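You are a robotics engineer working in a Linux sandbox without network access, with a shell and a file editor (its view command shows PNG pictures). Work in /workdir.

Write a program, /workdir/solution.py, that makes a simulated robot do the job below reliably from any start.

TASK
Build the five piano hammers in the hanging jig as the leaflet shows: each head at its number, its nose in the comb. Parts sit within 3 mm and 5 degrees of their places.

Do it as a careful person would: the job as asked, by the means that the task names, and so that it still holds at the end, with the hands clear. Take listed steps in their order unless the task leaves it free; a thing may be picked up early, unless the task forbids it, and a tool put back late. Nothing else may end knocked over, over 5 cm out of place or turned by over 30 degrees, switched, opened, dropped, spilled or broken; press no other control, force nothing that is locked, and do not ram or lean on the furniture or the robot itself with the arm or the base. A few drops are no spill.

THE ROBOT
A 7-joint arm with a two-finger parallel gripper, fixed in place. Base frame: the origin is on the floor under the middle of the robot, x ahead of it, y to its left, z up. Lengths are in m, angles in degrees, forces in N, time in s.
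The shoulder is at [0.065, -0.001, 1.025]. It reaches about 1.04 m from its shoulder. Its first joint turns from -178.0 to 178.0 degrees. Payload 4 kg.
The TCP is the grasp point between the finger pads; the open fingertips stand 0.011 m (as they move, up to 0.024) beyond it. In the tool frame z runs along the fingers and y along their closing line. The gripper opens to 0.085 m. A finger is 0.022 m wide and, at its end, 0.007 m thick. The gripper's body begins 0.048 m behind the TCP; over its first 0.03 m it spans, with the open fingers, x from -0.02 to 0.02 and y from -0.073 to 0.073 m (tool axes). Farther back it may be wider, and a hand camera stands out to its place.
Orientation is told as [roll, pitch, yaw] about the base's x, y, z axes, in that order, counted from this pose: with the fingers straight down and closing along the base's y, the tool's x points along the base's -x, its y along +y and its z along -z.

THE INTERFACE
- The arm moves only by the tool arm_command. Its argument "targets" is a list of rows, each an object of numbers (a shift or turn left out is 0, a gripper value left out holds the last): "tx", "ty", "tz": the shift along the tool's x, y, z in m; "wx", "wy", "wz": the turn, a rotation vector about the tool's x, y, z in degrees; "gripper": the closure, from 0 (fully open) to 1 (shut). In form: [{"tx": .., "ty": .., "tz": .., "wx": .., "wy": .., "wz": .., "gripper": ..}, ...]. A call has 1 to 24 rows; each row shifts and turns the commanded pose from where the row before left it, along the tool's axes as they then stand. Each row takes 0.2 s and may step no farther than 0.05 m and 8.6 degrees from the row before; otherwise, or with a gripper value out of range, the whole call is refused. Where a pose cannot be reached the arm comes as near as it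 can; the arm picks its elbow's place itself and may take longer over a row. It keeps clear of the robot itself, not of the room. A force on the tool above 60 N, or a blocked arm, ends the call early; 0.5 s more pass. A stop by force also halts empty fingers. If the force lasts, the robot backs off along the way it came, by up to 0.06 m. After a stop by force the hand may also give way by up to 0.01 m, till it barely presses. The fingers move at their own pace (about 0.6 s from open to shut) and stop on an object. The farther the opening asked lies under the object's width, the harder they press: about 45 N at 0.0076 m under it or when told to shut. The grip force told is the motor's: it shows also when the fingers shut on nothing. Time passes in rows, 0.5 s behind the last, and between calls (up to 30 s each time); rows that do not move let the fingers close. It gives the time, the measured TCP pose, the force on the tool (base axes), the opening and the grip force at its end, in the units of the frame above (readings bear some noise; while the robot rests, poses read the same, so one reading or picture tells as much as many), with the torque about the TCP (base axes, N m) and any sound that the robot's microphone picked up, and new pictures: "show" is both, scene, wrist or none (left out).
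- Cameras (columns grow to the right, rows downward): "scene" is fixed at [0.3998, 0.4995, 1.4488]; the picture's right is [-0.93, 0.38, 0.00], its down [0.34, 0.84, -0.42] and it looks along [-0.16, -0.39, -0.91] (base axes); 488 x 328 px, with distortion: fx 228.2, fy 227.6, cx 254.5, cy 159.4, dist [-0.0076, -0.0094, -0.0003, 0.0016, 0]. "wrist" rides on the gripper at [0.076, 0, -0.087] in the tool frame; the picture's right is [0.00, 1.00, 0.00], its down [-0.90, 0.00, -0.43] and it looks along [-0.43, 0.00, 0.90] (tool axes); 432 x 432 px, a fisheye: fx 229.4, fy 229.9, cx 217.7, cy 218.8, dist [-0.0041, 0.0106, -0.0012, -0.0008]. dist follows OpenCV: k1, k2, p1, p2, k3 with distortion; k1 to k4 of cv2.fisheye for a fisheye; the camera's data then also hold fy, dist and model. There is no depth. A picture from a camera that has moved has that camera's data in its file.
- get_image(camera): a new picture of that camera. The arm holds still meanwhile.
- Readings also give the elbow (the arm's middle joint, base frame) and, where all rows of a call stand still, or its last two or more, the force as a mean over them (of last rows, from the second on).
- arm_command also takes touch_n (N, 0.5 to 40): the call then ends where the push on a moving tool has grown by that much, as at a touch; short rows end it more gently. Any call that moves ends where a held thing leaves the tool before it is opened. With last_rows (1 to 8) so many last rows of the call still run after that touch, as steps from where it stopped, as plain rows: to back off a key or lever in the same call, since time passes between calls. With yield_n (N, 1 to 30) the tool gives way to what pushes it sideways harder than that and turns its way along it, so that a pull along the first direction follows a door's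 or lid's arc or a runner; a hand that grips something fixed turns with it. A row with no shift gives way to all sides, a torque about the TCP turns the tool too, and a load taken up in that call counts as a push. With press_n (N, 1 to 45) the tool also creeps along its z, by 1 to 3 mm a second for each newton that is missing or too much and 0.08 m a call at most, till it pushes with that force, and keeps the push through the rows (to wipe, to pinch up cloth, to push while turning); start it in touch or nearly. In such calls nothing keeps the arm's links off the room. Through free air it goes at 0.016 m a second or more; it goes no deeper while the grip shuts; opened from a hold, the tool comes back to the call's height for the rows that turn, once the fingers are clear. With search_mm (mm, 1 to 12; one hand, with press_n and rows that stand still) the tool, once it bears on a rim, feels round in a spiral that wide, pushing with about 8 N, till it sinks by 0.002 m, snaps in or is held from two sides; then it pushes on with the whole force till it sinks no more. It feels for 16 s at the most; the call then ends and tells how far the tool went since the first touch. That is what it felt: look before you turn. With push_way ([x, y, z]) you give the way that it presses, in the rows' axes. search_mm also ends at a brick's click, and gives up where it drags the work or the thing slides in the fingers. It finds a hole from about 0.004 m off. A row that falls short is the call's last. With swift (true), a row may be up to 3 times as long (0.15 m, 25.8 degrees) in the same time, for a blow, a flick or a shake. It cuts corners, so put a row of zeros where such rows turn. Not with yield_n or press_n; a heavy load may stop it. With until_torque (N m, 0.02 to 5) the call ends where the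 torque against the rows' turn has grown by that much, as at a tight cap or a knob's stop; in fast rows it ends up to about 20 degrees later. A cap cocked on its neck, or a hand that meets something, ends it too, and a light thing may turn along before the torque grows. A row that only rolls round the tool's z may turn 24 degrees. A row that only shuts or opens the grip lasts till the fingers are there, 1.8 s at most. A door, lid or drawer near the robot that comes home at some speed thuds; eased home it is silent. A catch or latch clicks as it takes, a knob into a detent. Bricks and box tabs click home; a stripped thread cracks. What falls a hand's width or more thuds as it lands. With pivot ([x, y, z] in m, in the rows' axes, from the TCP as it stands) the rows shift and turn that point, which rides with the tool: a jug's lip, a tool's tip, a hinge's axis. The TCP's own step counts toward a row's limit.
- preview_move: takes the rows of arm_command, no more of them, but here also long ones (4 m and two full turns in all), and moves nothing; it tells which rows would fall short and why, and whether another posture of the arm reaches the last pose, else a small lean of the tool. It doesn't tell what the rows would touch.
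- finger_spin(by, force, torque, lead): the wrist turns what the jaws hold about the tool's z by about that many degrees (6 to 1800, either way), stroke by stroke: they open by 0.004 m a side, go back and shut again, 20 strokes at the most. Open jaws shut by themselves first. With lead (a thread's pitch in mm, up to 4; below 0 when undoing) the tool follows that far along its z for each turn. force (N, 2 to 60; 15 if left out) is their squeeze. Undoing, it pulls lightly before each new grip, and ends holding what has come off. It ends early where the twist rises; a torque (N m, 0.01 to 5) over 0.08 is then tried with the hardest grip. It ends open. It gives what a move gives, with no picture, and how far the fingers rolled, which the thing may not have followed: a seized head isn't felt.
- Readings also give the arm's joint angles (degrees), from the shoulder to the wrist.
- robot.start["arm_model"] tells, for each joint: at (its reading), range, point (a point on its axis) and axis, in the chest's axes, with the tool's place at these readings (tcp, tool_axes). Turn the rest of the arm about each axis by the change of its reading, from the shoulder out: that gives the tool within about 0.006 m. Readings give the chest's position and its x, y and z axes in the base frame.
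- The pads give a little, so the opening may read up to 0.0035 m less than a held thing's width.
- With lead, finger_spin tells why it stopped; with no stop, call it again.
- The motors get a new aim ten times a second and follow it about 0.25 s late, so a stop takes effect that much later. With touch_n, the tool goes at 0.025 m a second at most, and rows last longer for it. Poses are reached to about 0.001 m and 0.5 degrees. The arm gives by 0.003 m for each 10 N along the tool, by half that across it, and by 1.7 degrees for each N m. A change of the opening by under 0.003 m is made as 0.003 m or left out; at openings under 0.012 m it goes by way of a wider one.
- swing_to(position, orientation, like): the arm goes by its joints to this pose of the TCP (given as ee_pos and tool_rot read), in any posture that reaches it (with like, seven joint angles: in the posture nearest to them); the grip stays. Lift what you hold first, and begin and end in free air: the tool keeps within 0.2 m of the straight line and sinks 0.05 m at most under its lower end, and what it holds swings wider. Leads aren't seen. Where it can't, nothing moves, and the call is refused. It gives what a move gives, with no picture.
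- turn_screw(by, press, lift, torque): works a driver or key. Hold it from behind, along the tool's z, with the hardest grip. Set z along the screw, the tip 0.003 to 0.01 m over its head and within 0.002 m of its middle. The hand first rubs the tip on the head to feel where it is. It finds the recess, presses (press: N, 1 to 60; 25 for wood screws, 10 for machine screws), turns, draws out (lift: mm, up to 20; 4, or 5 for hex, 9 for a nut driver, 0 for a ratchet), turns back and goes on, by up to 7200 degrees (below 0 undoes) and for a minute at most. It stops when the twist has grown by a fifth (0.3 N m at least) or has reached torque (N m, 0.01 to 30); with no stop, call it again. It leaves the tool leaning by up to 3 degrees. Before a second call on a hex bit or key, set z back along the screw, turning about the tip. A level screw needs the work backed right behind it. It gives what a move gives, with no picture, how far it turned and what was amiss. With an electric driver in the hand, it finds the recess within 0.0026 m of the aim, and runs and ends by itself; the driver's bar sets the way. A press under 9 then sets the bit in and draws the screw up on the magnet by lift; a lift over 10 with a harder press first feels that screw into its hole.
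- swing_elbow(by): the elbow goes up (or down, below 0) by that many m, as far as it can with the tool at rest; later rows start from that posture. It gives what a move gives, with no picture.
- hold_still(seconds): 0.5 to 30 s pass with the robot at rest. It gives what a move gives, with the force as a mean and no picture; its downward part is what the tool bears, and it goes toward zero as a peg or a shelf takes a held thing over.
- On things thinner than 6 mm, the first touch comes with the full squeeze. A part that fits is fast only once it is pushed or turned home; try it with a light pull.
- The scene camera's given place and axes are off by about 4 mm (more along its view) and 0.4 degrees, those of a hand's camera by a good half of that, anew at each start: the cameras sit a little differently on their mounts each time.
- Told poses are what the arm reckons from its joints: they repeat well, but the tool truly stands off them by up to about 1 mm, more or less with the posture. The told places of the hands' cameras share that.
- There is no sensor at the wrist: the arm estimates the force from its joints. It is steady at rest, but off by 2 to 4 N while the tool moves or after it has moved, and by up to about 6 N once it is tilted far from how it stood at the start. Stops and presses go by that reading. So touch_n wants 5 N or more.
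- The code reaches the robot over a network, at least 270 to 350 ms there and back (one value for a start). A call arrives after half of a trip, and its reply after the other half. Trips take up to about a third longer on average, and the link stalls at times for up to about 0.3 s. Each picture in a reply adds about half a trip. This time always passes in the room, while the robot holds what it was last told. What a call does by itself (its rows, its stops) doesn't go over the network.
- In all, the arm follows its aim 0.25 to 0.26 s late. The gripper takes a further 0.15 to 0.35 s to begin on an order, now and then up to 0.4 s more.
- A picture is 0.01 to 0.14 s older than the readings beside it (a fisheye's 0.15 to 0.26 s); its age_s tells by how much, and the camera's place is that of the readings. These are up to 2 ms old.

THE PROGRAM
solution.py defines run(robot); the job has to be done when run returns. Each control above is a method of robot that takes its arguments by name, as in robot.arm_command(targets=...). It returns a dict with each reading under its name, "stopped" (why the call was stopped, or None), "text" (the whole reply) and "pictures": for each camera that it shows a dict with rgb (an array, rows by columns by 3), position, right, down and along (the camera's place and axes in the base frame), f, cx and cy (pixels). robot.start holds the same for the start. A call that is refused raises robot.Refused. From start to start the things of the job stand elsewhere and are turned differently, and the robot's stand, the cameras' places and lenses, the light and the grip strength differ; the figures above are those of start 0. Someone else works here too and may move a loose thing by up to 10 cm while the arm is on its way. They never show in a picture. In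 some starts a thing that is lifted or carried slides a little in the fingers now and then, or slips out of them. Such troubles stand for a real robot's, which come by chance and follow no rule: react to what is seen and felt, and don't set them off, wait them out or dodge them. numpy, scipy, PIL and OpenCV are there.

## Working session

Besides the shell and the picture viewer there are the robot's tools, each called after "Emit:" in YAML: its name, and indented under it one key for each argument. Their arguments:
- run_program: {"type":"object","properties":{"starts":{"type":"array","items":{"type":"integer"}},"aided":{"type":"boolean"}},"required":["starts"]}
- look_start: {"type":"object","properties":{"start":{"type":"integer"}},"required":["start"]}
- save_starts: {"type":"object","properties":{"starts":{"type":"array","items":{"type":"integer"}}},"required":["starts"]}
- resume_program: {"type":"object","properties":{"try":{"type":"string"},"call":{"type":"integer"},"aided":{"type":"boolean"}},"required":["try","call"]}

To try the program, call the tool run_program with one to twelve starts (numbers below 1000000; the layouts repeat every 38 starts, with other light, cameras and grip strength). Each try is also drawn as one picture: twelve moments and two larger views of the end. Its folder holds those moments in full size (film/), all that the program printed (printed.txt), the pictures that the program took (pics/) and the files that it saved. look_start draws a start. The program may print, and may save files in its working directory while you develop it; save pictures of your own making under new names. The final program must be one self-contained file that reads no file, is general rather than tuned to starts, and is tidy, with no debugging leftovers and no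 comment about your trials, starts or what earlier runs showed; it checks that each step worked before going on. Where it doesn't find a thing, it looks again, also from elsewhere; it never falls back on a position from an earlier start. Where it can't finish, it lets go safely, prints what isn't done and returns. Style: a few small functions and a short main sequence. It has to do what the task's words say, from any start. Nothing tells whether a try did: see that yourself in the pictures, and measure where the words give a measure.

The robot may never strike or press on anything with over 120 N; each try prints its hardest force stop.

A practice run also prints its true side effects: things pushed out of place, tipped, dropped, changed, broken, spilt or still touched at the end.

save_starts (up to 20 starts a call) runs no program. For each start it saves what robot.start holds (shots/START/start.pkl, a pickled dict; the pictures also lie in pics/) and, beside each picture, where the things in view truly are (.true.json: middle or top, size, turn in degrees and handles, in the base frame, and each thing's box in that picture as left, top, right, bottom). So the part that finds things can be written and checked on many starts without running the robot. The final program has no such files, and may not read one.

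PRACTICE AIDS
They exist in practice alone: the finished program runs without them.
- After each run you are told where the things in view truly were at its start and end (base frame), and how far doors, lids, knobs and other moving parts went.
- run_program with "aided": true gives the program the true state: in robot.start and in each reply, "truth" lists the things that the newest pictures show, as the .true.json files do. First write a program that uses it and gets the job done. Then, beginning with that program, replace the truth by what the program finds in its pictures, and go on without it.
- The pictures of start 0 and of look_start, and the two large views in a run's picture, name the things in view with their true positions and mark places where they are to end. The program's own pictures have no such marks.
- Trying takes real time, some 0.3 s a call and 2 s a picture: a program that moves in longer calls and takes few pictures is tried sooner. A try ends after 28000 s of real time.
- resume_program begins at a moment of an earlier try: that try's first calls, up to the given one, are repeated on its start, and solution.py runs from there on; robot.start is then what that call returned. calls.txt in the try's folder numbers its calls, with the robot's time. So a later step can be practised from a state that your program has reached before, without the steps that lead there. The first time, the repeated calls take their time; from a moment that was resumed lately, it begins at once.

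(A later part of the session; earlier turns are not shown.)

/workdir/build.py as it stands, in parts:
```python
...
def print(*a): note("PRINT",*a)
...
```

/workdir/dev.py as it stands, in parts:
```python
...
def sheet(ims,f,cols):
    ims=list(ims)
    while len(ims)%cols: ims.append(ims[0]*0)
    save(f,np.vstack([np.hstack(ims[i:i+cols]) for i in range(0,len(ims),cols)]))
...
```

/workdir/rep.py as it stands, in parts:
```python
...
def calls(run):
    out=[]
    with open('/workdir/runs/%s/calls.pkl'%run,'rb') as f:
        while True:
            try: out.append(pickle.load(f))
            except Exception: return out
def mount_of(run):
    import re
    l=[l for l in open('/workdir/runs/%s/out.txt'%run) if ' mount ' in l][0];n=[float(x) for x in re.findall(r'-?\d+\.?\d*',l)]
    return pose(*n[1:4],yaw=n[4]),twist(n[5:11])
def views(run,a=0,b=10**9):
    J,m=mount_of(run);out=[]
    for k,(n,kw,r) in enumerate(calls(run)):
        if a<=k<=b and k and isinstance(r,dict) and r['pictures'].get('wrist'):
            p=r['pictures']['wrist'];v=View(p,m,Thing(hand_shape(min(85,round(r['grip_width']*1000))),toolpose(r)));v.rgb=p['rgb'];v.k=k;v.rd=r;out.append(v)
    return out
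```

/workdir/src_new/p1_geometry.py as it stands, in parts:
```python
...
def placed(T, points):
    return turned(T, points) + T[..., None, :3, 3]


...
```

```bash
cd /workdir; for f in build.py lint.py ed.py dev.py rep.py show.py mkres.py t_plan.py truths.py cal.py prep.py t_find.py state.py replay.py; do echo "=== $f"; cat $f; done; ls runs; nproc; free -g
```

```text
=== build.py
"""build.py [final | extra.py]: concatenates src into solution.py"""
import glob,sys
src=''.join(open(f).read() for f in sorted(glob.glob('/workdir/src/p*.py')))
if sys.argv[1:]==['final']:
    src=''.join(l for l in src.splitlines(True) if not l.rstrip().endswith('#DEV'))
else:
    src+='''

import pickle,time,traceback
_log=open("out.txt","w")
np.set_printoptions(precision=2,suppress=True,linewidth=170)
_calls=[]
def note(*a): _log.write("[%d] "%len(_calls)+" ".join(map(str,a))+"\\n");_log.flush()
def print(*a): note("PRINT",*a)
class Recorder:
    def __init__(s,robot): s.robot=robot;s.start=robot.start;s.Refused=robot.Refused;s.f=open("calls.pkl","wb");pickle.dump(("start",{},robot.start),s.f)
    def __getattr__(s,name):
        def call(**k):
            _calls.append(name)
            try: r=getattr(s.robot,name)(**k)
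            except s.Refused as e: pickle.dump((name,k,str(e)),s.f);s.f.flush();raise
            pickle.dump((name,k,r),s.f);s.f.flush();return r
        return call
'''+''.join(open(f).read() for f in sys.argv[1:])+'''
_run=run
def run(robot):
    try: _run(Recorder(robot))
    except Exception: note(traceback.format_exc())
    note("END cpu %.0f"%time.process_time())
'''
open('/workdir/solution.py','w').write(src)
=== lint.py
import ast,builtins,sys,symtable
src=open(sys.argv[1] if sys.argv[1:] else 'solution.py').read()
t=symtable.symtable(src,'s','exec')
glob={s.get_name() for s in t.get_symbols() if s.is_assigned() or s.is_imported() or s.is_namespace()}
used=set()
def walk(t):
    for s in t.get_symbols():
        if s.is_referenced() and (s.is_global() or t.get_type()=='module'):
            used.add(s.get_name())
            if s.get_name() not in glob and not hasattr(builtins,s.get_name()): print('undefined',s.get_name(),'in',t.get_name())
        if t.get_type()=='function' and s.is_local() and not s.is_referenced() and s.get_name() not in('_','.0','self') and not any(c.lookup(s.get_name()) for c in t.get_children() if s.get_name() in c.get_identifiers()): print('unused local',s.get_name(),'in',t.get_name())
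    for c in t.get_children(): walk(c)
walk(t)
print('unused globals',sorted(glob-used))
print('longest',max(map(len,src.splitlines())),'lines',src.count('\n'))
=== ed.py
def sub(f,a,b,n=1):
    s=open('/workdir/src/'+f).read();assert a in s,(f,a);open('/workdir/src/'+f,'w').write(s.replace(a,b) if n==0 else s.replace(a,b,n))
def span(f,a,b,new):
    s=open('/workdir/src/'+f).read();i=s.index(a);j=s.index(b,i) if b else len(s);open('/workdir/src/'+f,'w').write(s[:i]+new+s[j:])
=== dev.py
import pickle,glob,sys,time,os
_src=''.join(open(f).read() for f in sorted(glob.glob('/workdir/src/p*.py')))+'\nLOG=[]\ndef note(*a): LOG.append(" ".join(map(str,a)))\n'
if not os.path.exists('/workdir/_built.py') or open('/workdir/_built.py').read()!=_src: open('/workdir/_built.py','w').write(_src)
from _built import *
np.set_printoptions(precision=2,suppress=True,linewidth=170)
FLIP=pose(pitch=180)
def toolpose(rd): return pose(*np.multiply(rd['ee_pos'],1000),*rd['tool_rot'])@FLIP
def load(run,mount=np.eye(4)):
    out=[]
    for tag,r,rd in pickle.load(open('/workdir/runs/'+run+'/log.pkl','rb')):
        p=r['pictures']['wrist'];v=View(p,mount,Thing(hand_shape(min(85,round(rd['grip_width']*1000))),toolpose(rd)));v.tag=tag;v.truth=r.get('truth');v.rgb=p['rgb'];v.rd=rd;out.append(v)
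    return out
def save(f,im): cv2.imwrite('/workdir/v/'+f,np.ascontiguousarray(im[...,::-1]))
def sheet(ims,f,cols):
    ims=list(ims)
    while len(ims)%cols: ims.append(ims[0]*0)
    save(f,np.vstack([np.hstack(ims[i:i+cols]) for i in range(0,len(ims),cols)]))
def vis_edges(v,t):
    E=t.shape.edges;c=(inv(t.pose)@v.pose)[:3,3];d=E[:,0]-c;f1=(E[:,2]*d).sum(1)<0;f2=(E[:,3]*d).sum(1)<0
    ok=(f1!=f2)|(f1&((E[:,2]*E[:,3]).sum(1)<.8));P=E[:,0]+.1*(E[:,2]+E[:,3])
    ok&=t.shape.entry(c,unit(P-c))>norm(P-c,axis=1)-.05
    return E[ok]
def draw(v,things,P=None,h=216,s=1,txt='',col=(255,0,255)):
    c=np.array([216,216]) if P is None else np.clip(v.project(np.array([P],float))[0],0,431).round().astype(int)
    im=cv2.copyMakeBorder(v.rgb,220,220,220,220,0)[c[1]+220-h:c[1]+220+h,c[0]+220-h:c[0]+220+h]
    im=cv2.resize(im,None,fx=s,fy=s,interpolation=cv2.INTER_CUBIC)
    for t in things:
        E=vis_edges(v,t)
        if len(E):
            for q in (v.project(placed(t.pose,E[:,0]))-c+h+.5)*s-.5:
                if abs(q).max()<5000: cv2.circle(im,tuple(q.round().astype(int).tolist()),0 if s<3 else 1,col,-1)
    im=im[::-1,::-1].copy();cv2.putText(im,txt,(3,14),0,.45,(255,255,0),1);return im
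=== rep.py
from dev import *
def calls(run):
    out=[]
    with open('/workdir/runs/%s/calls.pkl'%run,'rb') as f:
        while True:
            try: out.append(pickle.load(f))
            except Exception: return out
def mount_of(run):
    import re
    l=[l for l in open('/workdir/runs/%s/out.txt'%run) if ' mount ' in l][0];n=[float(x) for x in re.findall(r'-?\d+\.?\d*',l)]
    return pose(*n[1:4],yaw=n[4]),twist(n[5:11])
def views(run,a=0,b=10**9):
    J,m=mount_of(run);out=[]
    for k,(n,kw,r) in enumerate(calls(run)):
        if a<=k<=b and k and isinstance(r,dict) and r['pictures'].get('wrist'):
            p=r['pictures']['wrist'];v=View(p,m,Thing(hand_shape(min(85,round(r['grip_width']*1000))),toolpose(r)));v.rgb=p['rgb'];v.k=k;v.rd=r;out.append(v)
    return out
=== show.py
from rep import *
run=sys.argv[1];C=calls(run)
for k in range(int(sys.argv[2]),int(sys.argv[3])+1):
    nm,kw,r=C[k]
    if isinstance(r,str): print(k,nm,kw,r);continue
    T=toolpose(r)
    print(k,nm[:5],len(kw.get('targets',[])),{a:b for a,b in kw.items() if a not in('targets','like','position','orientation')},'t%.0f'%r['t'],T[:3,3].round(1),'lean %.0f'%(180-tilt(T)),'w%.1f'%(r['grip_width']*1000),r['wrist_force'],np.round(r['joint angles']).astype(int),(r['stopped'] or '')[:30])
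    if r['pictures'] and sys.argv[4:]:
        for t in r.get('truth',[]):
            if t['name'].startswith('hammer') and norm(np.multiply(t['centre'],1000)-T[:3,3])<float(sys.argv[4]): print('      ',t['name'],t['centre'],t['yaw'],t['tilt'],t['foot_top_z'])
=== mkres.py
"""mkres.py run: prints source that restores the arm model, jig and mount of a run"""
from rep import *
from state import start_of
run=sys.argv[1];st=start_of(run);J,m=mount_of(run)
print('''
def restored(robot):
    robot.start={**%r,**robot.start}
    robot.start["arm_model"]=%r
    bench=Bench(Arm(robot));bench.jig=Thing(JIG,np.array(%r));bench.arm.mount=np.array(%r)
    return bench
def tell(bench,tag,near=70):
    r=bench.arm.reading;J=inv(bench.jig.pose);me=placed(J,bench.arm.pose[None,:3,3])[0]
    for t in r.get("truth",[]):
        c=placed(J,np.array([t["centre"]])*1000)[0]
        if t["name"].startswith("hammer") and abs(c[1]-me[1])<near: note("TRUE",tag,t["name"],c.round(1),t["tilt"],t["yaw"],t["foot_top_z"])
'''%({k:st[k] for k in('chest position','chest axes')},st['arm_model'],J.tolist(),m.tolist()))
=== t_plan.py
from cal import *
from multiprocessing import Pool
def one(run):
    m,th=pickle.load(open('/workdir/prep.pkl','rb'))[run];Th=[Thing(SH[n],T) for n,T in th];j=Th[0]
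    st=pickle.load(open('shots/%s/start.pkl'%run.split('start')[1],'rb'));L=Linkage(st)
    spots=placed(j.pose,lattice(np.arange(-160,251,20),np.arange(-300,301,20),[0]))
    out=[run]
    for p in Th:
        if p.shape not in PARTS: continue
        t0=time.time();sp=Space(L,[t for t in Th if t is not p],np.zeros((0,3)))
        y=POCKETS[HEADS.index(p.shape)] if p.shape in HEADS else 0
        seat=Thing(p.shape,j.pose@pose(0,y,16 if p.shape is BUTT else 38 if p.shape is SHANK else 150))
        g=alike(seat);r=sp.transfer(p,CONTACTS[p.shape][:1],g,np.zeros(len(g)));kind='direct'
        if not r:
            F,c=sp.free_places(spots,p.middle)
            for k,rest in enumerate(resting_poses(p.shape)):
                r=sp.transfer(p,CONTACTS[p.shape],F@rest,c);kind='rest%d'%k
                if r: break
        if r:
            c,a,b=r;out.append('  %-8s %s w%.0f cost %.1f/%.1f lean %.0f/%.0f open %d/%d way %s/%s %.1fs'%(p.shape.name,kind,c.width,a.cost,b.cost,180-tilt(a.tool),180-tilt(b.tool),a.opening,b.opening,a.way[:2].round(1),b.way[:2].round(1),time.time()-t0))
        else: out.append('  %s NONE %s %.1fs'%(p.shape.name,(inv(j.pose)@p.pose)[:3,3].round(),time.time()-t0))
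    print('\n'.join(out),flush=True)
if __name__=='__main__': Pool(2).map(one,sys.argv[1:] or RUNS,1)
=== truths.py
import json,pickle,sys
def things(i):
    out={}
    for c in ('scene','wrist'):
        for t in json.load(open(f'/workdir/shots/{i}/pics/000_{c}.true.json'))['things']:
            out[(t['name'],tuple(t['centre']))]=t
    return list(out.values())
if __name__=='__main__':
    names=set()
    for i in range(38):
        T=things(i); d=pickle.load(open(f'/workdir/shots/{i}/start.pkl','rb'))
        print('==',i,d['ee_pos'],d['tool_rot'],'chest',d['chest position'][2])
        for t in T:
            names.add(t['name'])
            if t['name'] not in('hammer shank','hammer butt') and not (t['name']=='hammer head' and t['tilt']==3 and abs(t['centre'][2]-.778)<.002): print('   ',t['name'],t['centre'],t['size'][2] if t['name']=='hammer head' else t['size'],t['yaw'],t['tilt'],t['foot_top_z'])
    print(names)
=== cal.py
from dev import *
def calib(makes,dims,free,items,reaches=(3,2,2,1.5,1.5),sd=3):
    """items: [make index, T, sights, leeway]; the sample points are matched to the shape by nearest edge line"""
    dims=dict(dims);Ts=[it[1].copy() for it in items];d0=np.array([dims[f] for f in free],float)
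    for reach in reaches:
        sh=[mk(NS(dims)) for mk in makes]
        def lines(s): # every edge as start, run
            return np.array([(a,r) for p in s.prisms for lo,hi,sd_ in zip(p.low,p.high,p.sides) for a,r in ((lo,sd_),(hi,sd_),(lo,hi-lo))])
        L0=[lines(s) for s in sh];Ld=[[lines(mk(NS({**dims,f:dims[f]+.01}))) for f in free] for mk in makes]
        n=len(free);Js=[];rs=[]
        for k,(it,T) in enumerate(zip(items,Ts)):
            L=L0[it[0]]
            for s in it[2]:
                P,q,a,w=s.edge_match(Thing(sh[it[0]],T),reach)
                if not len(P): continue
                t=np.clip(((P[:,None]-L[:,0])*L[:,1]).sum(2)/((L[:,1]**2).sum(1)+1e-9),0,1);j=norm(L[:,0]+t[...,None]*L[:,1]-P[:,None],axis=2).argmin(1);t=t[np.arange(len(P)),j][:,None]
                f=lambda T,P:((s.view.project(placed(T,P))-q)*a).sum(1)*w
                r=f(T,P);J=np.zeros((len(P),n+6*len(items)))
                for i in range(n): M=Ld[it[0]][i];J[:,i]=(f(T,M[j,0]+t*M[j,1])-r)/.01
                for i in range(6): J[:,n+6*k+i]=(f(T@twist(np.eye(6)[i]*.01),P)-r)/.01
                Js.append(J[w>0]);rs.append(r[w>0])
        J=np.vstack(Js);r=np.concatenate(rs);sig=np.r_[np.ones(n)*sd,np.concatenate([it[3] for it in items])]
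        x0=np.zeros(len(sig));x0[:n]=[dims[f] for f in free]-d0;dx=np.zeros(len(sig))
        for _ in range(8):
            W=2/(1+((r+J@dx)/(.25*reach))**2);H=J.T@(J*W[:,None])+np.diag(sig**-2.);dx=-np.linalg.solve(H,J.T@(W*r)+x0/sig**2)
        for f,c in zip(free,dx): dims[f]+=c
        Ts=[T@twist(dx[n+6*k:n+6*k+6]) for k,T in enumerate(Ts)]
    s=np.sqrt(np.diag(inv(H)))
    print('n',len(r),'med %.3f'%np.median(abs(r)),' '.join('%s=%.2f(%.2f)'%(f,dims[f],e) for f,e in zip(free,s)))
    return dims,Ts
FLAT=np.array([5,5,.01,.01,.01,5]);FREE=np.ones(6)*5.
def jigcal(V,T):
    S=[Sight(v,[]) for v in V]
    j=fit_edges(Thing(JIG,T),S,FLAT*[2,2,1,1,1,1],(8,6,5,4,3,2,1.5,1.5),[2,2,4,.3,.3,.3])
    return j,inv(V[0].told)@V[0].pose
def truth(V):
    out={}
    for v in V:
        for t in v.truth: out[(t['name'],tuple(np.round(t['centre'],2)))]=t
    return list(out.values())
def tthing(t):
    c=np.multiply(t['centre'],1000)
    if t['name']=='hammer butt': return Thing(BUTT,pose(*c,yaw=t['yaw']+90)@pose(13,0,-18))
    if t['name']=='hammer shank': return Thing(SHANK,pose(*c)@pose(0,0,-57.5))
    if t['name']=='shank block': return Thing(BLOCK,pose(c[0],c[1],740,yaw=t['yaw']))
    if t['name']=='hammer head':
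        k=np.argmin(abs(np.array([40,34,28,22,17])-t['size'][2]*1000))
        return Thing(HEADS[k],pose(*c,yaw=t['yaw']+90)@pose(pitch=t['tilt'] if t['tilt']<5 else 0)@pose(-21))
def near(V,t,d): return [v for v in V if norm(v.pose[:3,3]-t.middle)<d and v.lens(placed(inv(v.pose),t.middle[None]))[0,1]<330 and norm(v.project(t.middle[None])-216)<190]
def search(shape,T,S,spread,n=600):
    P=T@twist(rng.normal(size=(n,6))*spread)
    return Thing(shape,climb(colour_merit(shape,S),P,shape.middle,np.array(spread)*.7)[0])
SH={s.name:s for s in [JIG,BUTT,SHANK,BLOCK,BOARD,LEAFLET,*HEADS]}
def data(run):
    m,th=pickle.load(open('/workdir/prep.pkl','rb'))[run];return load(run,m),[Thing(SH[n],T) for n,T in th]
RUNS=['009_start9']+['010_start%d'%i for i in (11,14,15,20,21,24,27,34,35,5,2,30)]
=== prep.py
from cal import *
from multiprocessing import Pool
RUNS=['009_start9']+['010_start%d'%i for i in (11,14,15,20,21,24,27,34,35,5,2,30)]
def one(run):
    V=load(run);T=toolpose(V[0].rd)@inv(FLIP);T=pose(T[0,3],T[1,3],740,yaw=heading(T));Sv=[v for v in V if v.tag=='survey']
    S=[Sight(v,[]) for v in Sv[:3]]
    T=search(JIG,T,S,[15,15,0,0,0,2],200).pose
    j,m=jigcal(Sv,T);V=load(run,m);Sv=[v for v in V if v.tag=='survey']
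    tr=[t for t in truth(V) if tthing(t)];Th=[tthing(t) for t in tr]
    S=[Sight(v,[j]) for v in Sv]
    pegs=[t for t,r in zip(Th,tr) if r['name']=='hammer head' and r['tilt']==3]
    T=pose(*pegs[0].pose[:2,3],740,yaw=heading(pegs[0].pose))
    b=search(BOARD,T,S[:5],[10,60,0,0,0,2],300);b=fit_edges(b,S,FLAT,(5,4,3,2))
    l=search(LEAFLET,j.pose@pose(300,0,0),S[:5],[40,60,0,0,0,15],400);l=fit_edges(l,S,FLAT*3,(6,5,4,3,2))
    out=[j,b,l]
    for t,r in zip(Th,tr):
        if r['name']=='hammer head' and r['tilt']!=3:
            W=near(V,t,330);S=[Sight(v,[j,b,l]) for v in W]
            if not W: continue
            P=frame(np.multiply(r['centre'],1000),Rotation.random(2000).as_matrix())@pose(-21)
            t=Thing(t.shape,climb(colour_merit(t.shape,S),P,t.shape.middle,np.array([5,5,5,25,15,15]),14,20)[0]);t=fit_edges(t,S,FREE)

        out.append(t)

    return run,(m,[(t.shape.name,t.pose) for t in out])
if __name__=='__main__':
    pickle.dump(dict(Pool(2).map(one,RUNS,1)),open('prep.pkl','wb'))
=== t_find.py
from cal import *
from multiprocessing import Pool
class FakeArm:
    def __init__(s,n): s.linkage=Linkage(pickle.load(open('shots/%s/start.pkl'%n,'rb')));s.load=None
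def one(run):
    LOG.clear();V,Th=data(run);V=[v for v in V if v.tag=='survey'];t0=time.time()
    b=Bench(FakeArm(run.split('start')[1]));b.jig=Th[0];ok=b.recognise(V)
    open('v/%s.txt'%run,'w').write('\n'.join(LOG)+'\n')
    from collections import Counter
    print(run,ok,len(b.loose),[l for l in LOG if 'flipped' in l],len(b.clutter),'%.0fs'%(time.time()-t0),flush=True)
if __name__=='__main__': Pool(2).map(one,sys.argv[1:] or RUNS,1)
=== state.py
from dev import *
SH={s.name:s for s in (JIG,BLOCK,BOARD,LEAFLET,*PARTS)}
def start_of(run):
    with open('/workdir/runs/%s/calls.pkl'%run,'rb') as f: return pickle.load(f)[2]
class Dummy:
    Refused=KeyError
    def __init__(s,st): s.start=st
def bench_of(run,s):
    b=Bench(Arm(Dummy(start_of(run))));f=lambda t:Thing(SH[t[0]],t[1])
    b.jig=Thing(JIG,s['jig']);b.loose=[f(t) for t in s['loose']];b.seated={x:f(s['seated'][x.name]) for x in SEATS if x.name in s['seated']};b.clutter=s['clutter'];b.arm.load=s['load'] and f(s['load']);b.arm.reading=s['reading'];b.arm.mount=s['mount'];return b
def snaps(run): return pickle.load(open('/workdir/st/%s.pkl'%run,'rb'))
=== replay.py
"""replay.py srcdir run lastcall: repeats a run's computation from its recorded replies; saves the bench at each advance and setback"""
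import sys,glob,pickle,types,traceback,time
def module(srcdir):
    m=types.ModuleType('m');sys.modules['m']=m
    exec(compile(''.join(open(f).read() for f in sorted(glob.glob(srcdir+'/p*.py'))),'m','exec'),m.__dict__);m.note=lambda *a:None;m.print=lambda *a:None;return m
def calls(run):
    out=[]
    with open('/workdir/runs/%s/calls.pkl'%run,'rb') as f:
        while True:
            try: out.append(pickle.load(f))
            except Exception: return out
class End(BaseException): pass
class Replay:
    class Refused(Exception): pass
    def __init__(s,C,last): s.C,s.k,s.last,s.start=C,0,last,C[0][2]
    def __getattr__(s,name):
        def call(**k):
            s.k+=1
            if s.k>s.last or s.k>=len(s.C): raise End
            n,kw,r=s.C[s.k]
            if n!=name: print('DIVERGED',s.k);raise End
            if isinstance(r,str): raise s.Refused(r)
            return r
        return call
if __name__=='__main__':
    m=module(sys.argv[1]);run=sys.argv[2];R=Replay(calls(run),int(sys.argv[3]));S=[];B=[]
    def snap(tag,**x):
        b=B[0];f=lambda t:(t.shape.name,t.pose.copy())
        S.append(dict(tag=tag,k=R.k,jig=b.jig and b.jig.pose,loose=[f(t) for t in b.loose],seated={s.name:f(t) for s,t in b.seated.items()},clutter=b.clutter,load=b.arm.load and f(b.arm.load),reading={k:v for k,v in b.arm.reading.items() if k not in('pictures','truth')},mount=b.arm.mount,**x))
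    init=m.Bench.__init__;m.Bench.__init__=lambda s,a:(init(s,a),B.append(s))[0]
    adv=m.advance;m.advance=lambda b,s:(snap('advance',seat=s.name),adv(b,s))[1]
    tr=m.Bench.travel
    def travel(s,goal):
        try: tr(s,goal)
        except m.Setback as e: snap('travel',goal=goal,why=str(e),stack=[f.name for f in traceback.extract_stack()][2:]);raise
    m.Bench.travel=travel
    import cProfile,pstats;p=cProfile.Profile();p.enable()
    try: m.run(R)
    except End: pass
    except Exception: traceback.print_exc()
    p.disable();p.dump_stats('st/%s.prof'%run)
    pickle.dump(S,open('st/%s.pkl'%run,'wb'));print(run,len(S),R.k,'%.0f'%time.process_time())
002_start1
004_start0
005_start0
006_start0
007_start29
008_start0
009_start9
010_start11
010_start14
010_start15
010_start2
010_start20
010_start21
010_start24
010_start27
010_start30
010_start34
010_start35
010_start5
012_start1
013_start0
013_start11
013_start14
013_start19
013_start2
013_start3
013_start30
013_start37
013_start4
013_start5
013_start6
013_start9
014_start19
2
               total        used        free      shared  buff/cache   available
Mem:               3           0           2           0           1           3
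Swap:              0           0           0
```

View /workdir/start0/pics/000_scene.png

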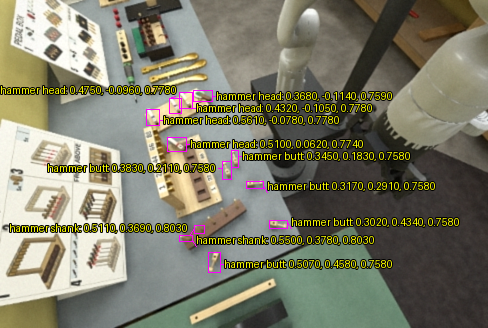

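```bash
cd /workdir; export OMP_NUM_THREADS=1 OPENBLAS_NUM_THREADS=1; python - <<'E'
import pstats
p=pstats.Stats('st/013_start9.prof');p.sort_stats('cumtime').print_stats(32)
E
grep -h PRINT runs/013_*/out.txt | sed 's/^\[[0-9]*\] //; s/butt [0-9]*/butt/g; s/shank [0-9]*/shank/g; s/head [0-9]*/head/g' | cut -c1-110 | sort | uniq -c | sort -rn
```

```text
Sun Dec 27 19:24:07 2026    st/013_start9.prof

         6046549 function calls (6046541 primitive calls) in 92.639 seconds

   Ordered by: cumulative time
   List reduced from 393 to 32 due to restriction <32>

   ncalls  tottime  percall  cumtime  percall filename:lineno(function)
        1    0.007    0.007   92.639   92.639 m:1368(run)
        1    0.002    0.002   88.914   88.914 m:1052(survey)
        1    0.001    0.001   76.883   76.883 m:1069(recognise)
      940    0.049    0.000   61.501    0.065 {built-in method builtins.sum}
     4803    4.305    0.001   61.007    0.013 m:425(colour_match)
       45    0.147    0.003   60.716    1.349 m:512(fit_colours)
      585    0.031    0.000   60.338    0.103 m:516(merit)
     3562    0.166    0.000   60.181    0.017 m:517(<genexpr>)
        5    0.013    0.003   42.045    8.409 m:581(find_fixture)
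     4927   21.095    0.004   37.494    0.008 m:404(evidence)
        7    0.031    0.004   33.084    4.726 m:592(find_parts)
       18    0.002    0.000   30.623    1.701 m:564(fit_part)
    23831    9.922    0.000   12.555    0.001 m:332(lens)
    14533   10.782    0.001   10.782    0.001 {built-in method numpy._core._multiarray_umath.c_einsum}
       54    0.047    0.001   10.359    0.192 m:479(fit_edges)
    50146    9.371    0.000    9.661    0.000 m:48(turned)
    43749    4.262    0.000    9.648    0.000 m:52(placed)
       84    1.262    0.015    9.455    0.113 m:652(solve)
     2144    1.634    0.001    8.650    0.004 m:449(edge_match)
       17    0.000    0.000    7.831    0.461 m:1007(look_from)
       17    0.000    0.000    7.677    0.452 /workdir/replay.py:33(travel)
       17    0.003    0.000    7.676    0.452 m:987(travel)
       54    0.006    0.000    6.278    0.116 m:668(postures)
     2970    1.635    0.001    5.784    0.002 m:641(forward)
     2144    0.816    0.000    5.264    0.002 m:434(outline)
    17311    0.102    0.000    4.396    0.000 m:341(project)
       12    0.008    0.001    3.756    0.313 m:575(poll)
      113    0.221    0.002    3.734    0.033 m:414(votes)
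        1    0.004    0.004    3.716    3.716 m:1028(find_jig)
     1920    0.301    0.000    3.660    0.002 m:484(misses)


     33 PRINT butt: there is no free way for the arm; looking again
     11 PRINT shank: there is no free way for the arm; looking again
      8 PRINT butt: the buttis not where it was; looking again
      6 PRINT shank: the hand was stopped: stopped in row 3: the force on the tool changed by as much as was asked; th
      6 PRINT shank: the fingers missed the shank; looking again
      6 PRINT butt: the hand was stopped: stopped in row 4: the force on the tool changed by as much as was asked; the
      3 PRINT shank: the shankhas moved; looking again
      3 PRINT shank: the shank did not stay in its place; looking again
      3 PRINT shank: the hand was stopped: stopped in row 4: the force on the tool changed by as much as was asked; th
      2 PRINT shank: the shank would not go in; looking again
      2 PRINT shank: a pose could not be reached; looking again
      2 PRINT butt: there is no room to take the head; looking again
      2 PRINT butt: the hand was stopped: stopped in row 3: the force on the tool changed by as much as was asked; the
      2 PRINT butt: the buttslipped out of the fingers; looking again
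      2 PRINT butt: a move was refused: it found no way there; nothing moved; looking again
      2 PRINT Stopped: gave up on shank. Not done: shank, shank, head, head, head, head, head.
      2 PRINT Stopped: gave up on shank. Not done: shank, head, head, head, head, head.
      2 PRINT Stopped: gave up on butt. Not done: butt, butt, butt, shank, shank, shank, shank, shank, head, head, hea
      1 PRINT shank: the shankslipped out of the fingers; looking again
      1 PRINT shank: the shankis not where it was; looking again
      1 PRINT shank: the hand was stopped: stopped in row 2: the force on the tool changed by as much as was asked; th
      1 PRINT shank: a move was refused: it found no way there; nothing moved; looking again
      1 PRINT head: the head slipped out of the fingers; looking again
      1 PRINT head: the head is not where it was; looking again
      1 PRINT butt: there is no room to take the butt; looking again
      1 PRINT butt: a pose could not be reached; looking again
      1 PRINT Stopped: there is no free way for the arm. Not done: butt, butt, butt, butt, butt, shank, shank, shank, 
      1 PRINT Stopped: gave up on head. Not done: head, head, head, head.
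      1 PRINT Stopped: gave up on head. Not done: head, head, head, head, head.
      1 PRINT Stopped: gave up on butt. Not done: butt, shank, shank, shank, shank, shank, head, head, head, head, hea
      1 PRINT Stopped: gave up on butt. Not done: butt, butt, shank, shank, shank, shank, shank, head, head, head, hea
```

```bash
cd /workdir; grep -v "unmoved\|press" runs/013_start19/out.txt | cut -c1-170 | head -150; ls runs/013_start19; tail -50 runs/013_start19/printed.txt
```

```text
[4]    fit jig [ 118. -451.  821.] tilt 0 colour 0.87 edges 0.81 views 1
[31] jig [ 119.9 -430.4  740. ] -90.0 mount [ 0.21  1.76  3.29  0.23  0.29 -0.02] support 0.80
[31]    fit leaflet [  35. -738.  873.] tilt 0 colour 0.75 edges 0.61 views 11
[31]    fit shank block [ 316. -444.  754.] tilt 0 colour 0.94 edges 0.92 views 11
[31]    fit shank [ 322. -364.  804.] tilt 1 colour 0.45 edges 0.77 views 11
[31]    fit shank [ 318. -404.  804.] tilt 0 colour 0.39 edges 0.77 views 11
[31]    fit shank [ 315. -444.  804.] tilt 0 colour 0.40 edges 0.78 views 11
[31]    fit shank [ 312. -483.  804.] tilt 0 colour 0.51 edges 0.78 views 11
[31]    fit shank [ 309. -523.  804.] tilt 1 colour 0.63 edges 0.77 views 11
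[31]    fit peg board [-128. -395.  761.] tilt 0 colour 0.80 edges 0.68 views 11
[31]   board 0.68 flipped 0.52
[31]    fit head 1 [-133. -439.  779.] tilt 3 colour 0.44 edges 0.79 views 11
[31]    fit head 44 [-138. -483.  779.] tilt 3 colour 0.58 edges 0.82 views 11
[31]    fit head 66 [-124. -352.  779.] tilt 3 colour 0.54 edges 0.87 views 11
[31]    fit head 88 [-129. -395.  779.] tilt 3 colour 0.62 edges 0.88 views 11
[31]    fit head 22 [ -71. -236.  754.] tilt 11 colour 0.76 edges 0.79 views 4
[31]    fit butt [  76. -335.  758.] tilt 0 colour 0.92 edges 0.87 views 4
[31]    fit butt [ 246. -365.  763.] tilt 90 colour 0.76 edges 0.51 views 4
[31]    fit butt [ 246. -365.  763.] tilt 90 colour 0.76 edges 0.50 views 4
[31]    fit butt [ 412. -520.  758.] tilt 0 colour 0.92 edges 0.83 views 4
[31]    fit butt [ 397. -414.  758.] tilt 0 colour 0.87 edges 0.83 views 4
[31]    fit butt [ 312. -612.  758.] tilt 0 colour 0.93 edges 0.79 views 4
[31]    fit butt [ 245. -366.  761.] tilt 83 colour 0.80 edges 0.56 views 4
[31]   found leaflet [308. -85. 132.] tilt 0
[31]   found shank block [ 13. 196.  14.] tilt 0
[31]   found shank [-66. 202.  64.] tilt 1
[31]   found shank [-27. 199.  64.] tilt 0
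[31]   found shank [ 13. 195.  64.] tilt 0
[31]   found shank [ 53. 192.  64.] tilt 0
[31]   found shank [ 93. 189.  64.] tilt 1
[31]   found peg board [ -35. -248.   21.] tilt 0
[31]   found head 1 [   9. -253.   39.] tilt 3
[31]   found head 44 [  52. -258.   39.] tilt 3
[31]   found head 66 [ -79. -244.   39.] tilt 3
[31]   found head 88 [ -35. -249.   39.] tilt 3
[31]   found head 22 [-194. -191.   14.] tilt 11
[31]   found butt [-95. -44.  18.] tilt 0
[31]   found butt [ 90. 292.  18.] tilt 0
[31]   found butt [-16. 277.  18.] tilt 0
[31]   found butt [182. 192.  18.] tilt 0
[31]   found butt [-64. 125.  21.] tilt 83
[31] fit butt 1 t 106.6 cost 0.3 0.5 lean 10 10
[39]   inspect [-0.1  0.4 -0.   0.  -0.   0.1] low -0.0
[39]    fit butt [  77. -335.  758.] tilt 0 colour 0.85 edges 0.77 views 4
[42]   at [ 0.2  0.1  0.2  0.1 -0.2  0.2]
[43]   gripped 0.012 force [-0.2, 0.4, -2.6]
[50]   load [-0.2  0.4 -0.2 -0.1 -0.2 -0. ] 0.58 alt [-1.8  0.3  2.  -0.1  0.2 -0. ] 0.57
[50]   jig [ 0.32  0.12 -0.17  0.    0.    0.08] 0.85
[51]   load [ 0.1 -0.1  0.1  0.   0.3  0. ] 0.65 alt [-8.5  0.4  6.9 -0.1  4.2 -0.1] 0.58
[51]   jig [ 0.32  0.14 -0.02  0.    0.    0.1 ] 0.84
[52]   at [ 0.2  0.   0.5 -0.1  0.1 -0. ]
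[58]   short 0.0
[63]   seated [ 0.4  0.4 -0.5  0.3  0.3 -0.1] 0.70
[63] fit butt 22 t 203.8 cost 0.2 1.4 lean 5 5
[71]   inspect [ 0.2 -0.1 -0.  -0.  -0.  -0.2] low -0.0
[71]    fit butt [ 312. -612.  758.] tilt 0 colour 0.78 edges 0.83 views 3
[74]   at [ 0.1  0.8 -0.8  0.2  0.2  0.1]
[75]   gripped 0.012 force [-0.6, 0.5, -0.8]
[84]   load [ 0.4  0.1  0.3 -0.   0.2  0. ] 0.59 alt [-7.5 -0.2  2.7  0.   9.3  0.1] 0.49
[84]   jig [ 0.36 -0.04  0.07  0.   -0.    0.08] 0.83
[85]   load [ 0.  -0.1 -0.1  0.1 -0.   0. ] 0.60 alt [-11.7   0.    0.4  -0.   18.7   0. ] 0.44
[85]   jig [ 0.32 -0.06  0.22  0.   -0.    0.1 ] 0.81
[86]   at [ 1.2  0.3 -1.  -0.3  0.1  0.2]
[93]   short -0.4
[98]   seated [ 0.6 -0.1  0.3  0.1 -0.5  0.1] 0.75
[98] fit butt 44 t 285.4 cost 1.8 2.4 lean 25 25
[107]   inspect [-0.1  0.5  0.  -0.   0.   0.1] low 0.0
[107]    fit butt [ 397. -414.  758.] tilt 0 colour 0.72 edges 0.79 views 4
[110]   at [ 0.1 -0.5 -0.2  0.3 -0.1 -0.3]
[111]   gripped 0.012 force [0.0, 1.0, -1.0]
[119]   load [ 0.  -0.2 -0.3  0.   1.2 -0. ] 0.71 alt [-14.1  -0.6   0.3   0.1  11.6   0.1] 0.25
[119]   jig [ 0.16  0.59 -0.18  0.    0.    0.03] 0.76
[120]   load [-0.1  0.1 -0.3 -0.   0.2  0. ] 0.60 alt [-14.   -0.    4.8  -0.   26.6  -0. ] 0.59
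[120]   jig [ 0.12  0.65 -0.22  0.   -0.    0.03] 0.75
[121]   at [-0.  -0.3 -0.4 -0.3  0.2  0.3]
[128]   short -1.1
[133]   seated [-0.8  0.5 -0.  -0.1  1.  -0.1] 0.75
[133] fit butt 66 t 375.4 cost 0.3 0.6 lean 10 10
[142]   inspect [ 0.  -0.4  0.   0.  -0.   0.8] low 0.0
[142]    fit butt [ 412. -520.  758.] tilt 0 colour 0.78 edges 0.77 views 4
[145]   at [ 0.7 -0.5  0.4 -0.1  0.3  0.2]
[146]   gripped 0.012 force [-0.2, 0.1, -0.9]
[155]   load [0.4 0.  0.6 0.  0.3 0.1] 0.60 alt [-0.4  0.1  0.4 -0.   3.5  0.1] 0.53
[155]   jig [ 0.28  0.14  0.09  0.   -0.    0.09] 0.76
[156]   load [-0.  -0.3  0.1  0.  -0.   0.1] 0.62 alt [-4.5 -0.2  2.1  0.   4.1  0. ] 0.55
[156]   jig [ 0.36  0.14  0.17  0.   -0.    0.07] 0.75
[157]   at [ 0.2 -0.3  0.3 -0.  -0.1  0.1]
[164]   short -0.7
[169]   seated [ 0.4  0.4  0.3  0.5 -0.1 -0. ] 0.73
[169] set aside butt w 12 cost 8.3 10.4 lean 13 70 to [-140.   85.   18.] tilt 0
[176]   inspect [ 0.4  0.3  0.5  0.1 -0.4 -0.8] low -5.5
[176]    fit butt [ 245. -366.  761.] tilt 83 colour 0.64 edges 0.41 views 2
[176] PRINT butt 88: the butt is not where it was; looking again
[205]    fit leaflet [  35. -739.  873.] tilt 0 colour 0.75 edges 0.63 views 11
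[205]    fit shank block [ 316. -444.  754.] tilt 0 colour 0.94 edges 0.94 views 11
[205]    fit shank [ 322. -364.  803.] tilt 1 colour 0.46 edges 0.79 views 11
[205]    fit shank [ 319. -404.  804.] tilt 1 colour 0.39 edges 0.81 views 11
[205]    fit shank [ 315. -444.  804.] tilt 0 colour 0.41 edges 0.81 views 11
[205]    fit shank [ 312. -484.  804.] tilt 0 colour 0.52 edges 0.79 views 11
[205]    fit shank [ 309. -524.  804.] tilt 0 colour 0.63 edges 0.78 views 11
[205]    fit peg board [-128. -395.  761.] tilt 0 colour 0.80 edges 0.67 views 11
[205]   board 0.67 flipped 0.53
[205]    fit head 1 [-133. -439.  779.] tilt 3 colour 0.43 edges 0.79 views 11
[205]    fit head 44 [-138. -483.  779.] tilt 3 colour 0.58 edges 0.82 views 11
[205]    fit head 66 [-124. -352.  779.] tilt 3 colour 0.54 edges 0.89 views 11
[205]    fit head 88 [-129. -395.  779.] tilt 3 colour 0.59 edges 0.89 views 11
[205]    fit head 22 [ -71. -236.  754.] tilt 11 colour 0.75 edges 0.79 views 4
[205]    fit butt [ 245. -365.  762.] tilt 90 colour 0.78 edges 0.49 views 4
[205]    fit butt [ 245. -365.  762.] tilt 90 colour 0.77 edges 0.47 views 4
[205]    fit butt [ 245. -365.  762.] tilt 90 colour 0.78 edges 0.50 views 4
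[205]    fit butt [ 416. -196.  765.] tilt 91 colour 0.53 edges 0.18 views 4
[205]    fit butt [ 429. -197.  758.] tilt 0 colour 0.47 edges 0.23 views 4
[205]    fit butt [ 420. -196.  766.] tilt 88 colour 0.50 edges 0.25 views 4
[205]    fit butt [ 414. -195.  765.] tilt 91 colour 0.56 edges 0.18 views 4
[205]    fit butt [-151. -433.  764.] tilt 91 colour 0.19 edges 0.35 views 3
[205]    fit butt [-274. -294.  745.] tilt 90 colour 0.31 edges 0.47 views 4
[205]    fit butt [ 439. -190.  745.] tilt 90 colour 0.37 edges 0.22 views 4
[205]    fit butt [ 415. -196.  766.] tilt 92 colour 0.55 edges 0.25 views 4
[205]    fit butt [ 509. -452.  758.] tilt 0 colour 0.75 edges 0.26 views 4
[205]   found leaflet [308. -85. 132.] tilt 0
[205]   found shank block [ 14. 196.  14.] tilt 0
[205]   found shank [-66. 202.  63.] tilt 1
[205]   found shank [-26. 199.  64.] tilt 1
[205]   found shank [ 14. 195.  64.] tilt 0
[205]   found shank [ 53. 192.  64.] tilt 0
[205]   found shank [ 93. 189.  64.] tilt 0
[205]   found peg board [ -35. -248.   21.] tilt 0
[205]   found head 1 [   9. -253.   39.] tilt 3
[205]   found head 44 [  52. -258.   39.] tilt 3
[205]   found head 66 [ -79. -244.   39.] tilt 3
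[205]   found head 88 [ -35. -249.   39.] tilt 3
[205]   found head 22 [-194. -191.   14.] tilt 11
[231]    fit leaflet [  35. -738.  873.] tilt 0 colour 0.75 edges 0.56 views 22
[231]    fit shank block [ 316. -444.  754.] tilt 0 colour 0.94 edges 0.94 views 22
[231]    fit shank [ 322. -364.  804.] tilt 1 colour 0.48 edges 0.79 views 22
[231]    fit shank [ 319. -404.  804.] tilt 0 colour 0.42 edges 0.81 views 22
[231]    fit shank [ 315. -444.  804.] tilt 0 colour 0.41 edges 0.80 views 22
[231]    fit shank [ 312. -484.  804.] tilt 0 colour 0.51 edges 0.78 views 22
[231]    fit shank [ 309. -524.  804.] tilt 0 colour 0.60 edges 0.80 views 22
[231]    fit peg board [-128. -395.  761.] tilt 0 colour 0.80 edges 0.68 views 22
[231]   board 0.68 flipped 0.53
[231]    fit head 1 [-133. -439.  778.] tilt 3 colour 0.45 edges 0.78 views 22
[231]    fit head 44 [-138. -483.  779.] tilt 3 colour 0.58 edges 0.81 views 22
[231]    fit head 66 [-124. -352.  779.] tilt 3 colour 0.54 edges 0.87 views 22
[231]    fit head 88 [-129. -395.  779.] tilt 3 colour 0.61 edges 0.89 views 22
[231]    fit head 22 [ -71. -235.  751.] tilt 12 colour 0.83 edges 0.82 views 4
[231]    fit butt [ 246. -366.  764.] tilt 89 colour 0.74 edges 0.44 views 4
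[231]    fit butt [ 246. -365.  764.] tilt 89 colour 0.75 edges 0.45 views 4
[231]    fit butt [ 245. -367.  769.] tilt 77 colour 0.71 edges 0.51 views 4
[231]    fit butt [ 416. -196.  764.] tilt 91 colour 0.57 edges 0.25 views 4
calls.pkl
calls.txt
film
film.png
out.txt
pics
printed.txt
solution.py
```

View /workdir/runs/013_start19/film.png

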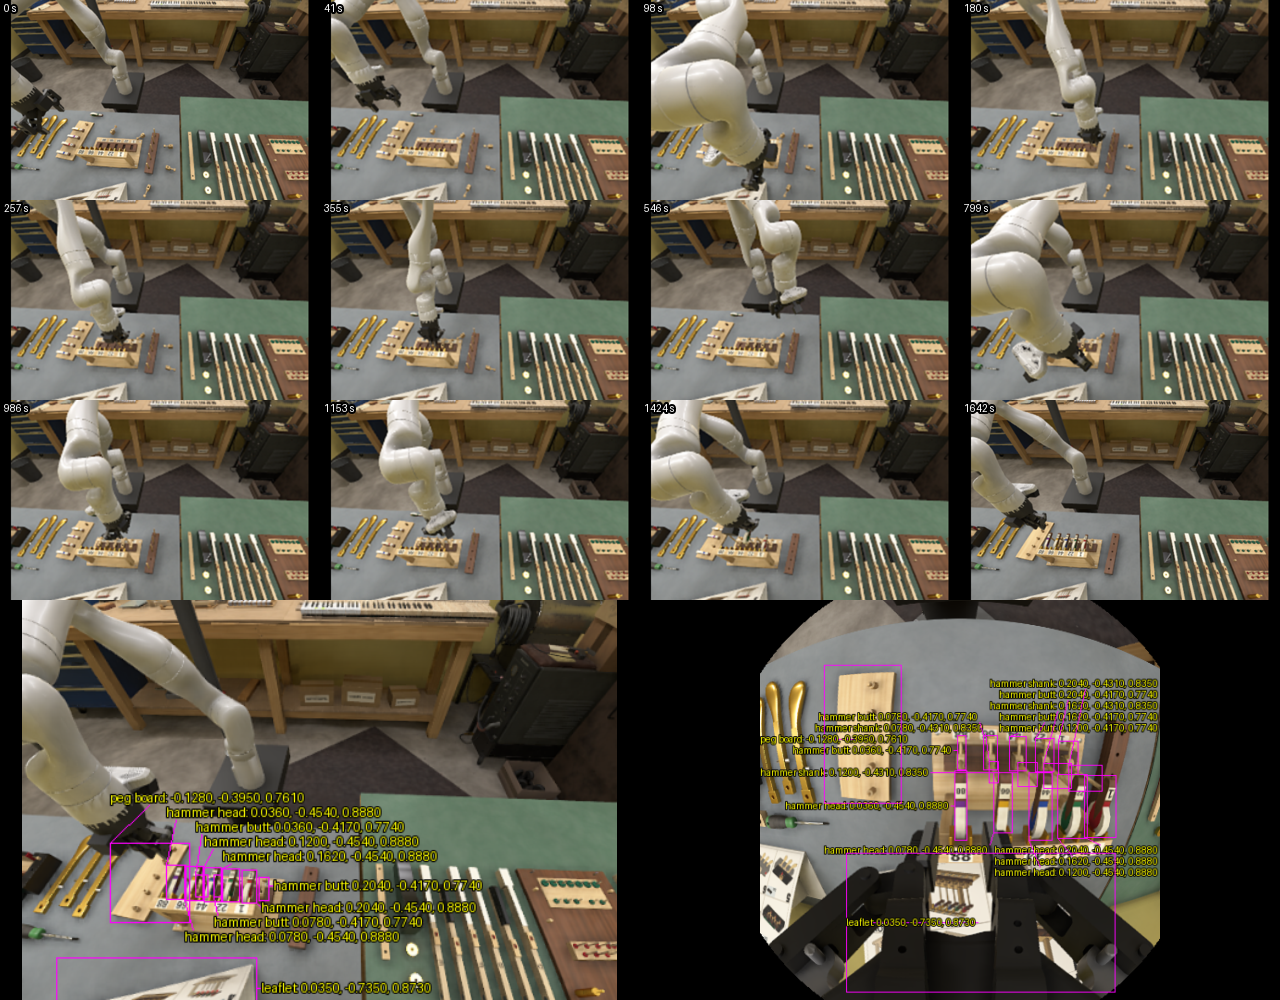

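```bash
cd /workdir; export OMP_NUM_THREADS=1 OPENBLAS_NUM_THREADS=1; python - <<'E'
from rep import *
V=views('013_start14',337,440)
print([(v.k) for v in V])
C=calls('013_start14');J,m=mount_of('013_start14')
seen={}
for v in V:
    for t in v.rd['truth']:
        if t['name']=='hammer shank': seen[tuple(np.round(t['centre'],2))]=t
for t in seen.values(): print(placed(inv(J),np.array([t['centre']])*1000).round(),t['yaw'],t['tilt'],t['foot_top_z'])
ims=[]
for v in V[:8]:
    med=cv2.medianBlur(v.rgb,15).astype(np.float32)
    d=np.log((v.image+8)/(med+8));a=np.sqrt((d**2).mean(2))
    ims+= [v.rgb[::-1,::-1],np.repeat(np.clip(a*1500,0,255).astype(np.uint8)[::-1,::-1,None],3,2)]
sheet(ims,'a.png',4)
E
```

```text
[342, 346, 349, 351, 353, 355, 357, 360, 362, 364, 366, 369, 371, 372, 373, 382, 383, 384, 385, 393, 394, 395, 396, 406, 407, 408, 414, 418, 421, 423, 425, 427, 429, 432, 434, 436, 438]
[[-119.  217.   63.]] 178.0 0 [0.746, 0.861]
[[-79. 215.  63.]] 178.0 0 [0.746, 0.861]
[[-39. 213.  63.]] 178.0 0 [0.746, 0.861]
[[  0. 210.  63.]] 177.0 0 [0.746, 0.861]
[[21. 81. 30.]] 16.0 106 [0.751, 0.79]
[[ 26.  70. 151.]] 120.0 1 [0.834, 0.949]
[[-26. 100. 151.]] 120.0 1 [0.834, 0.949]
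[[  1.  85. 151.]] 120.0 1 [0.833, 0.949]
[[ -1.  85. 118.]] 120.0 1 [0.8, 0.915]
[[  0.  84. 118.]] 120.0 2 [0.801, 0.916]
[[  8. 163.   3.]] 20.0 90 [0.739, 0.747]
```

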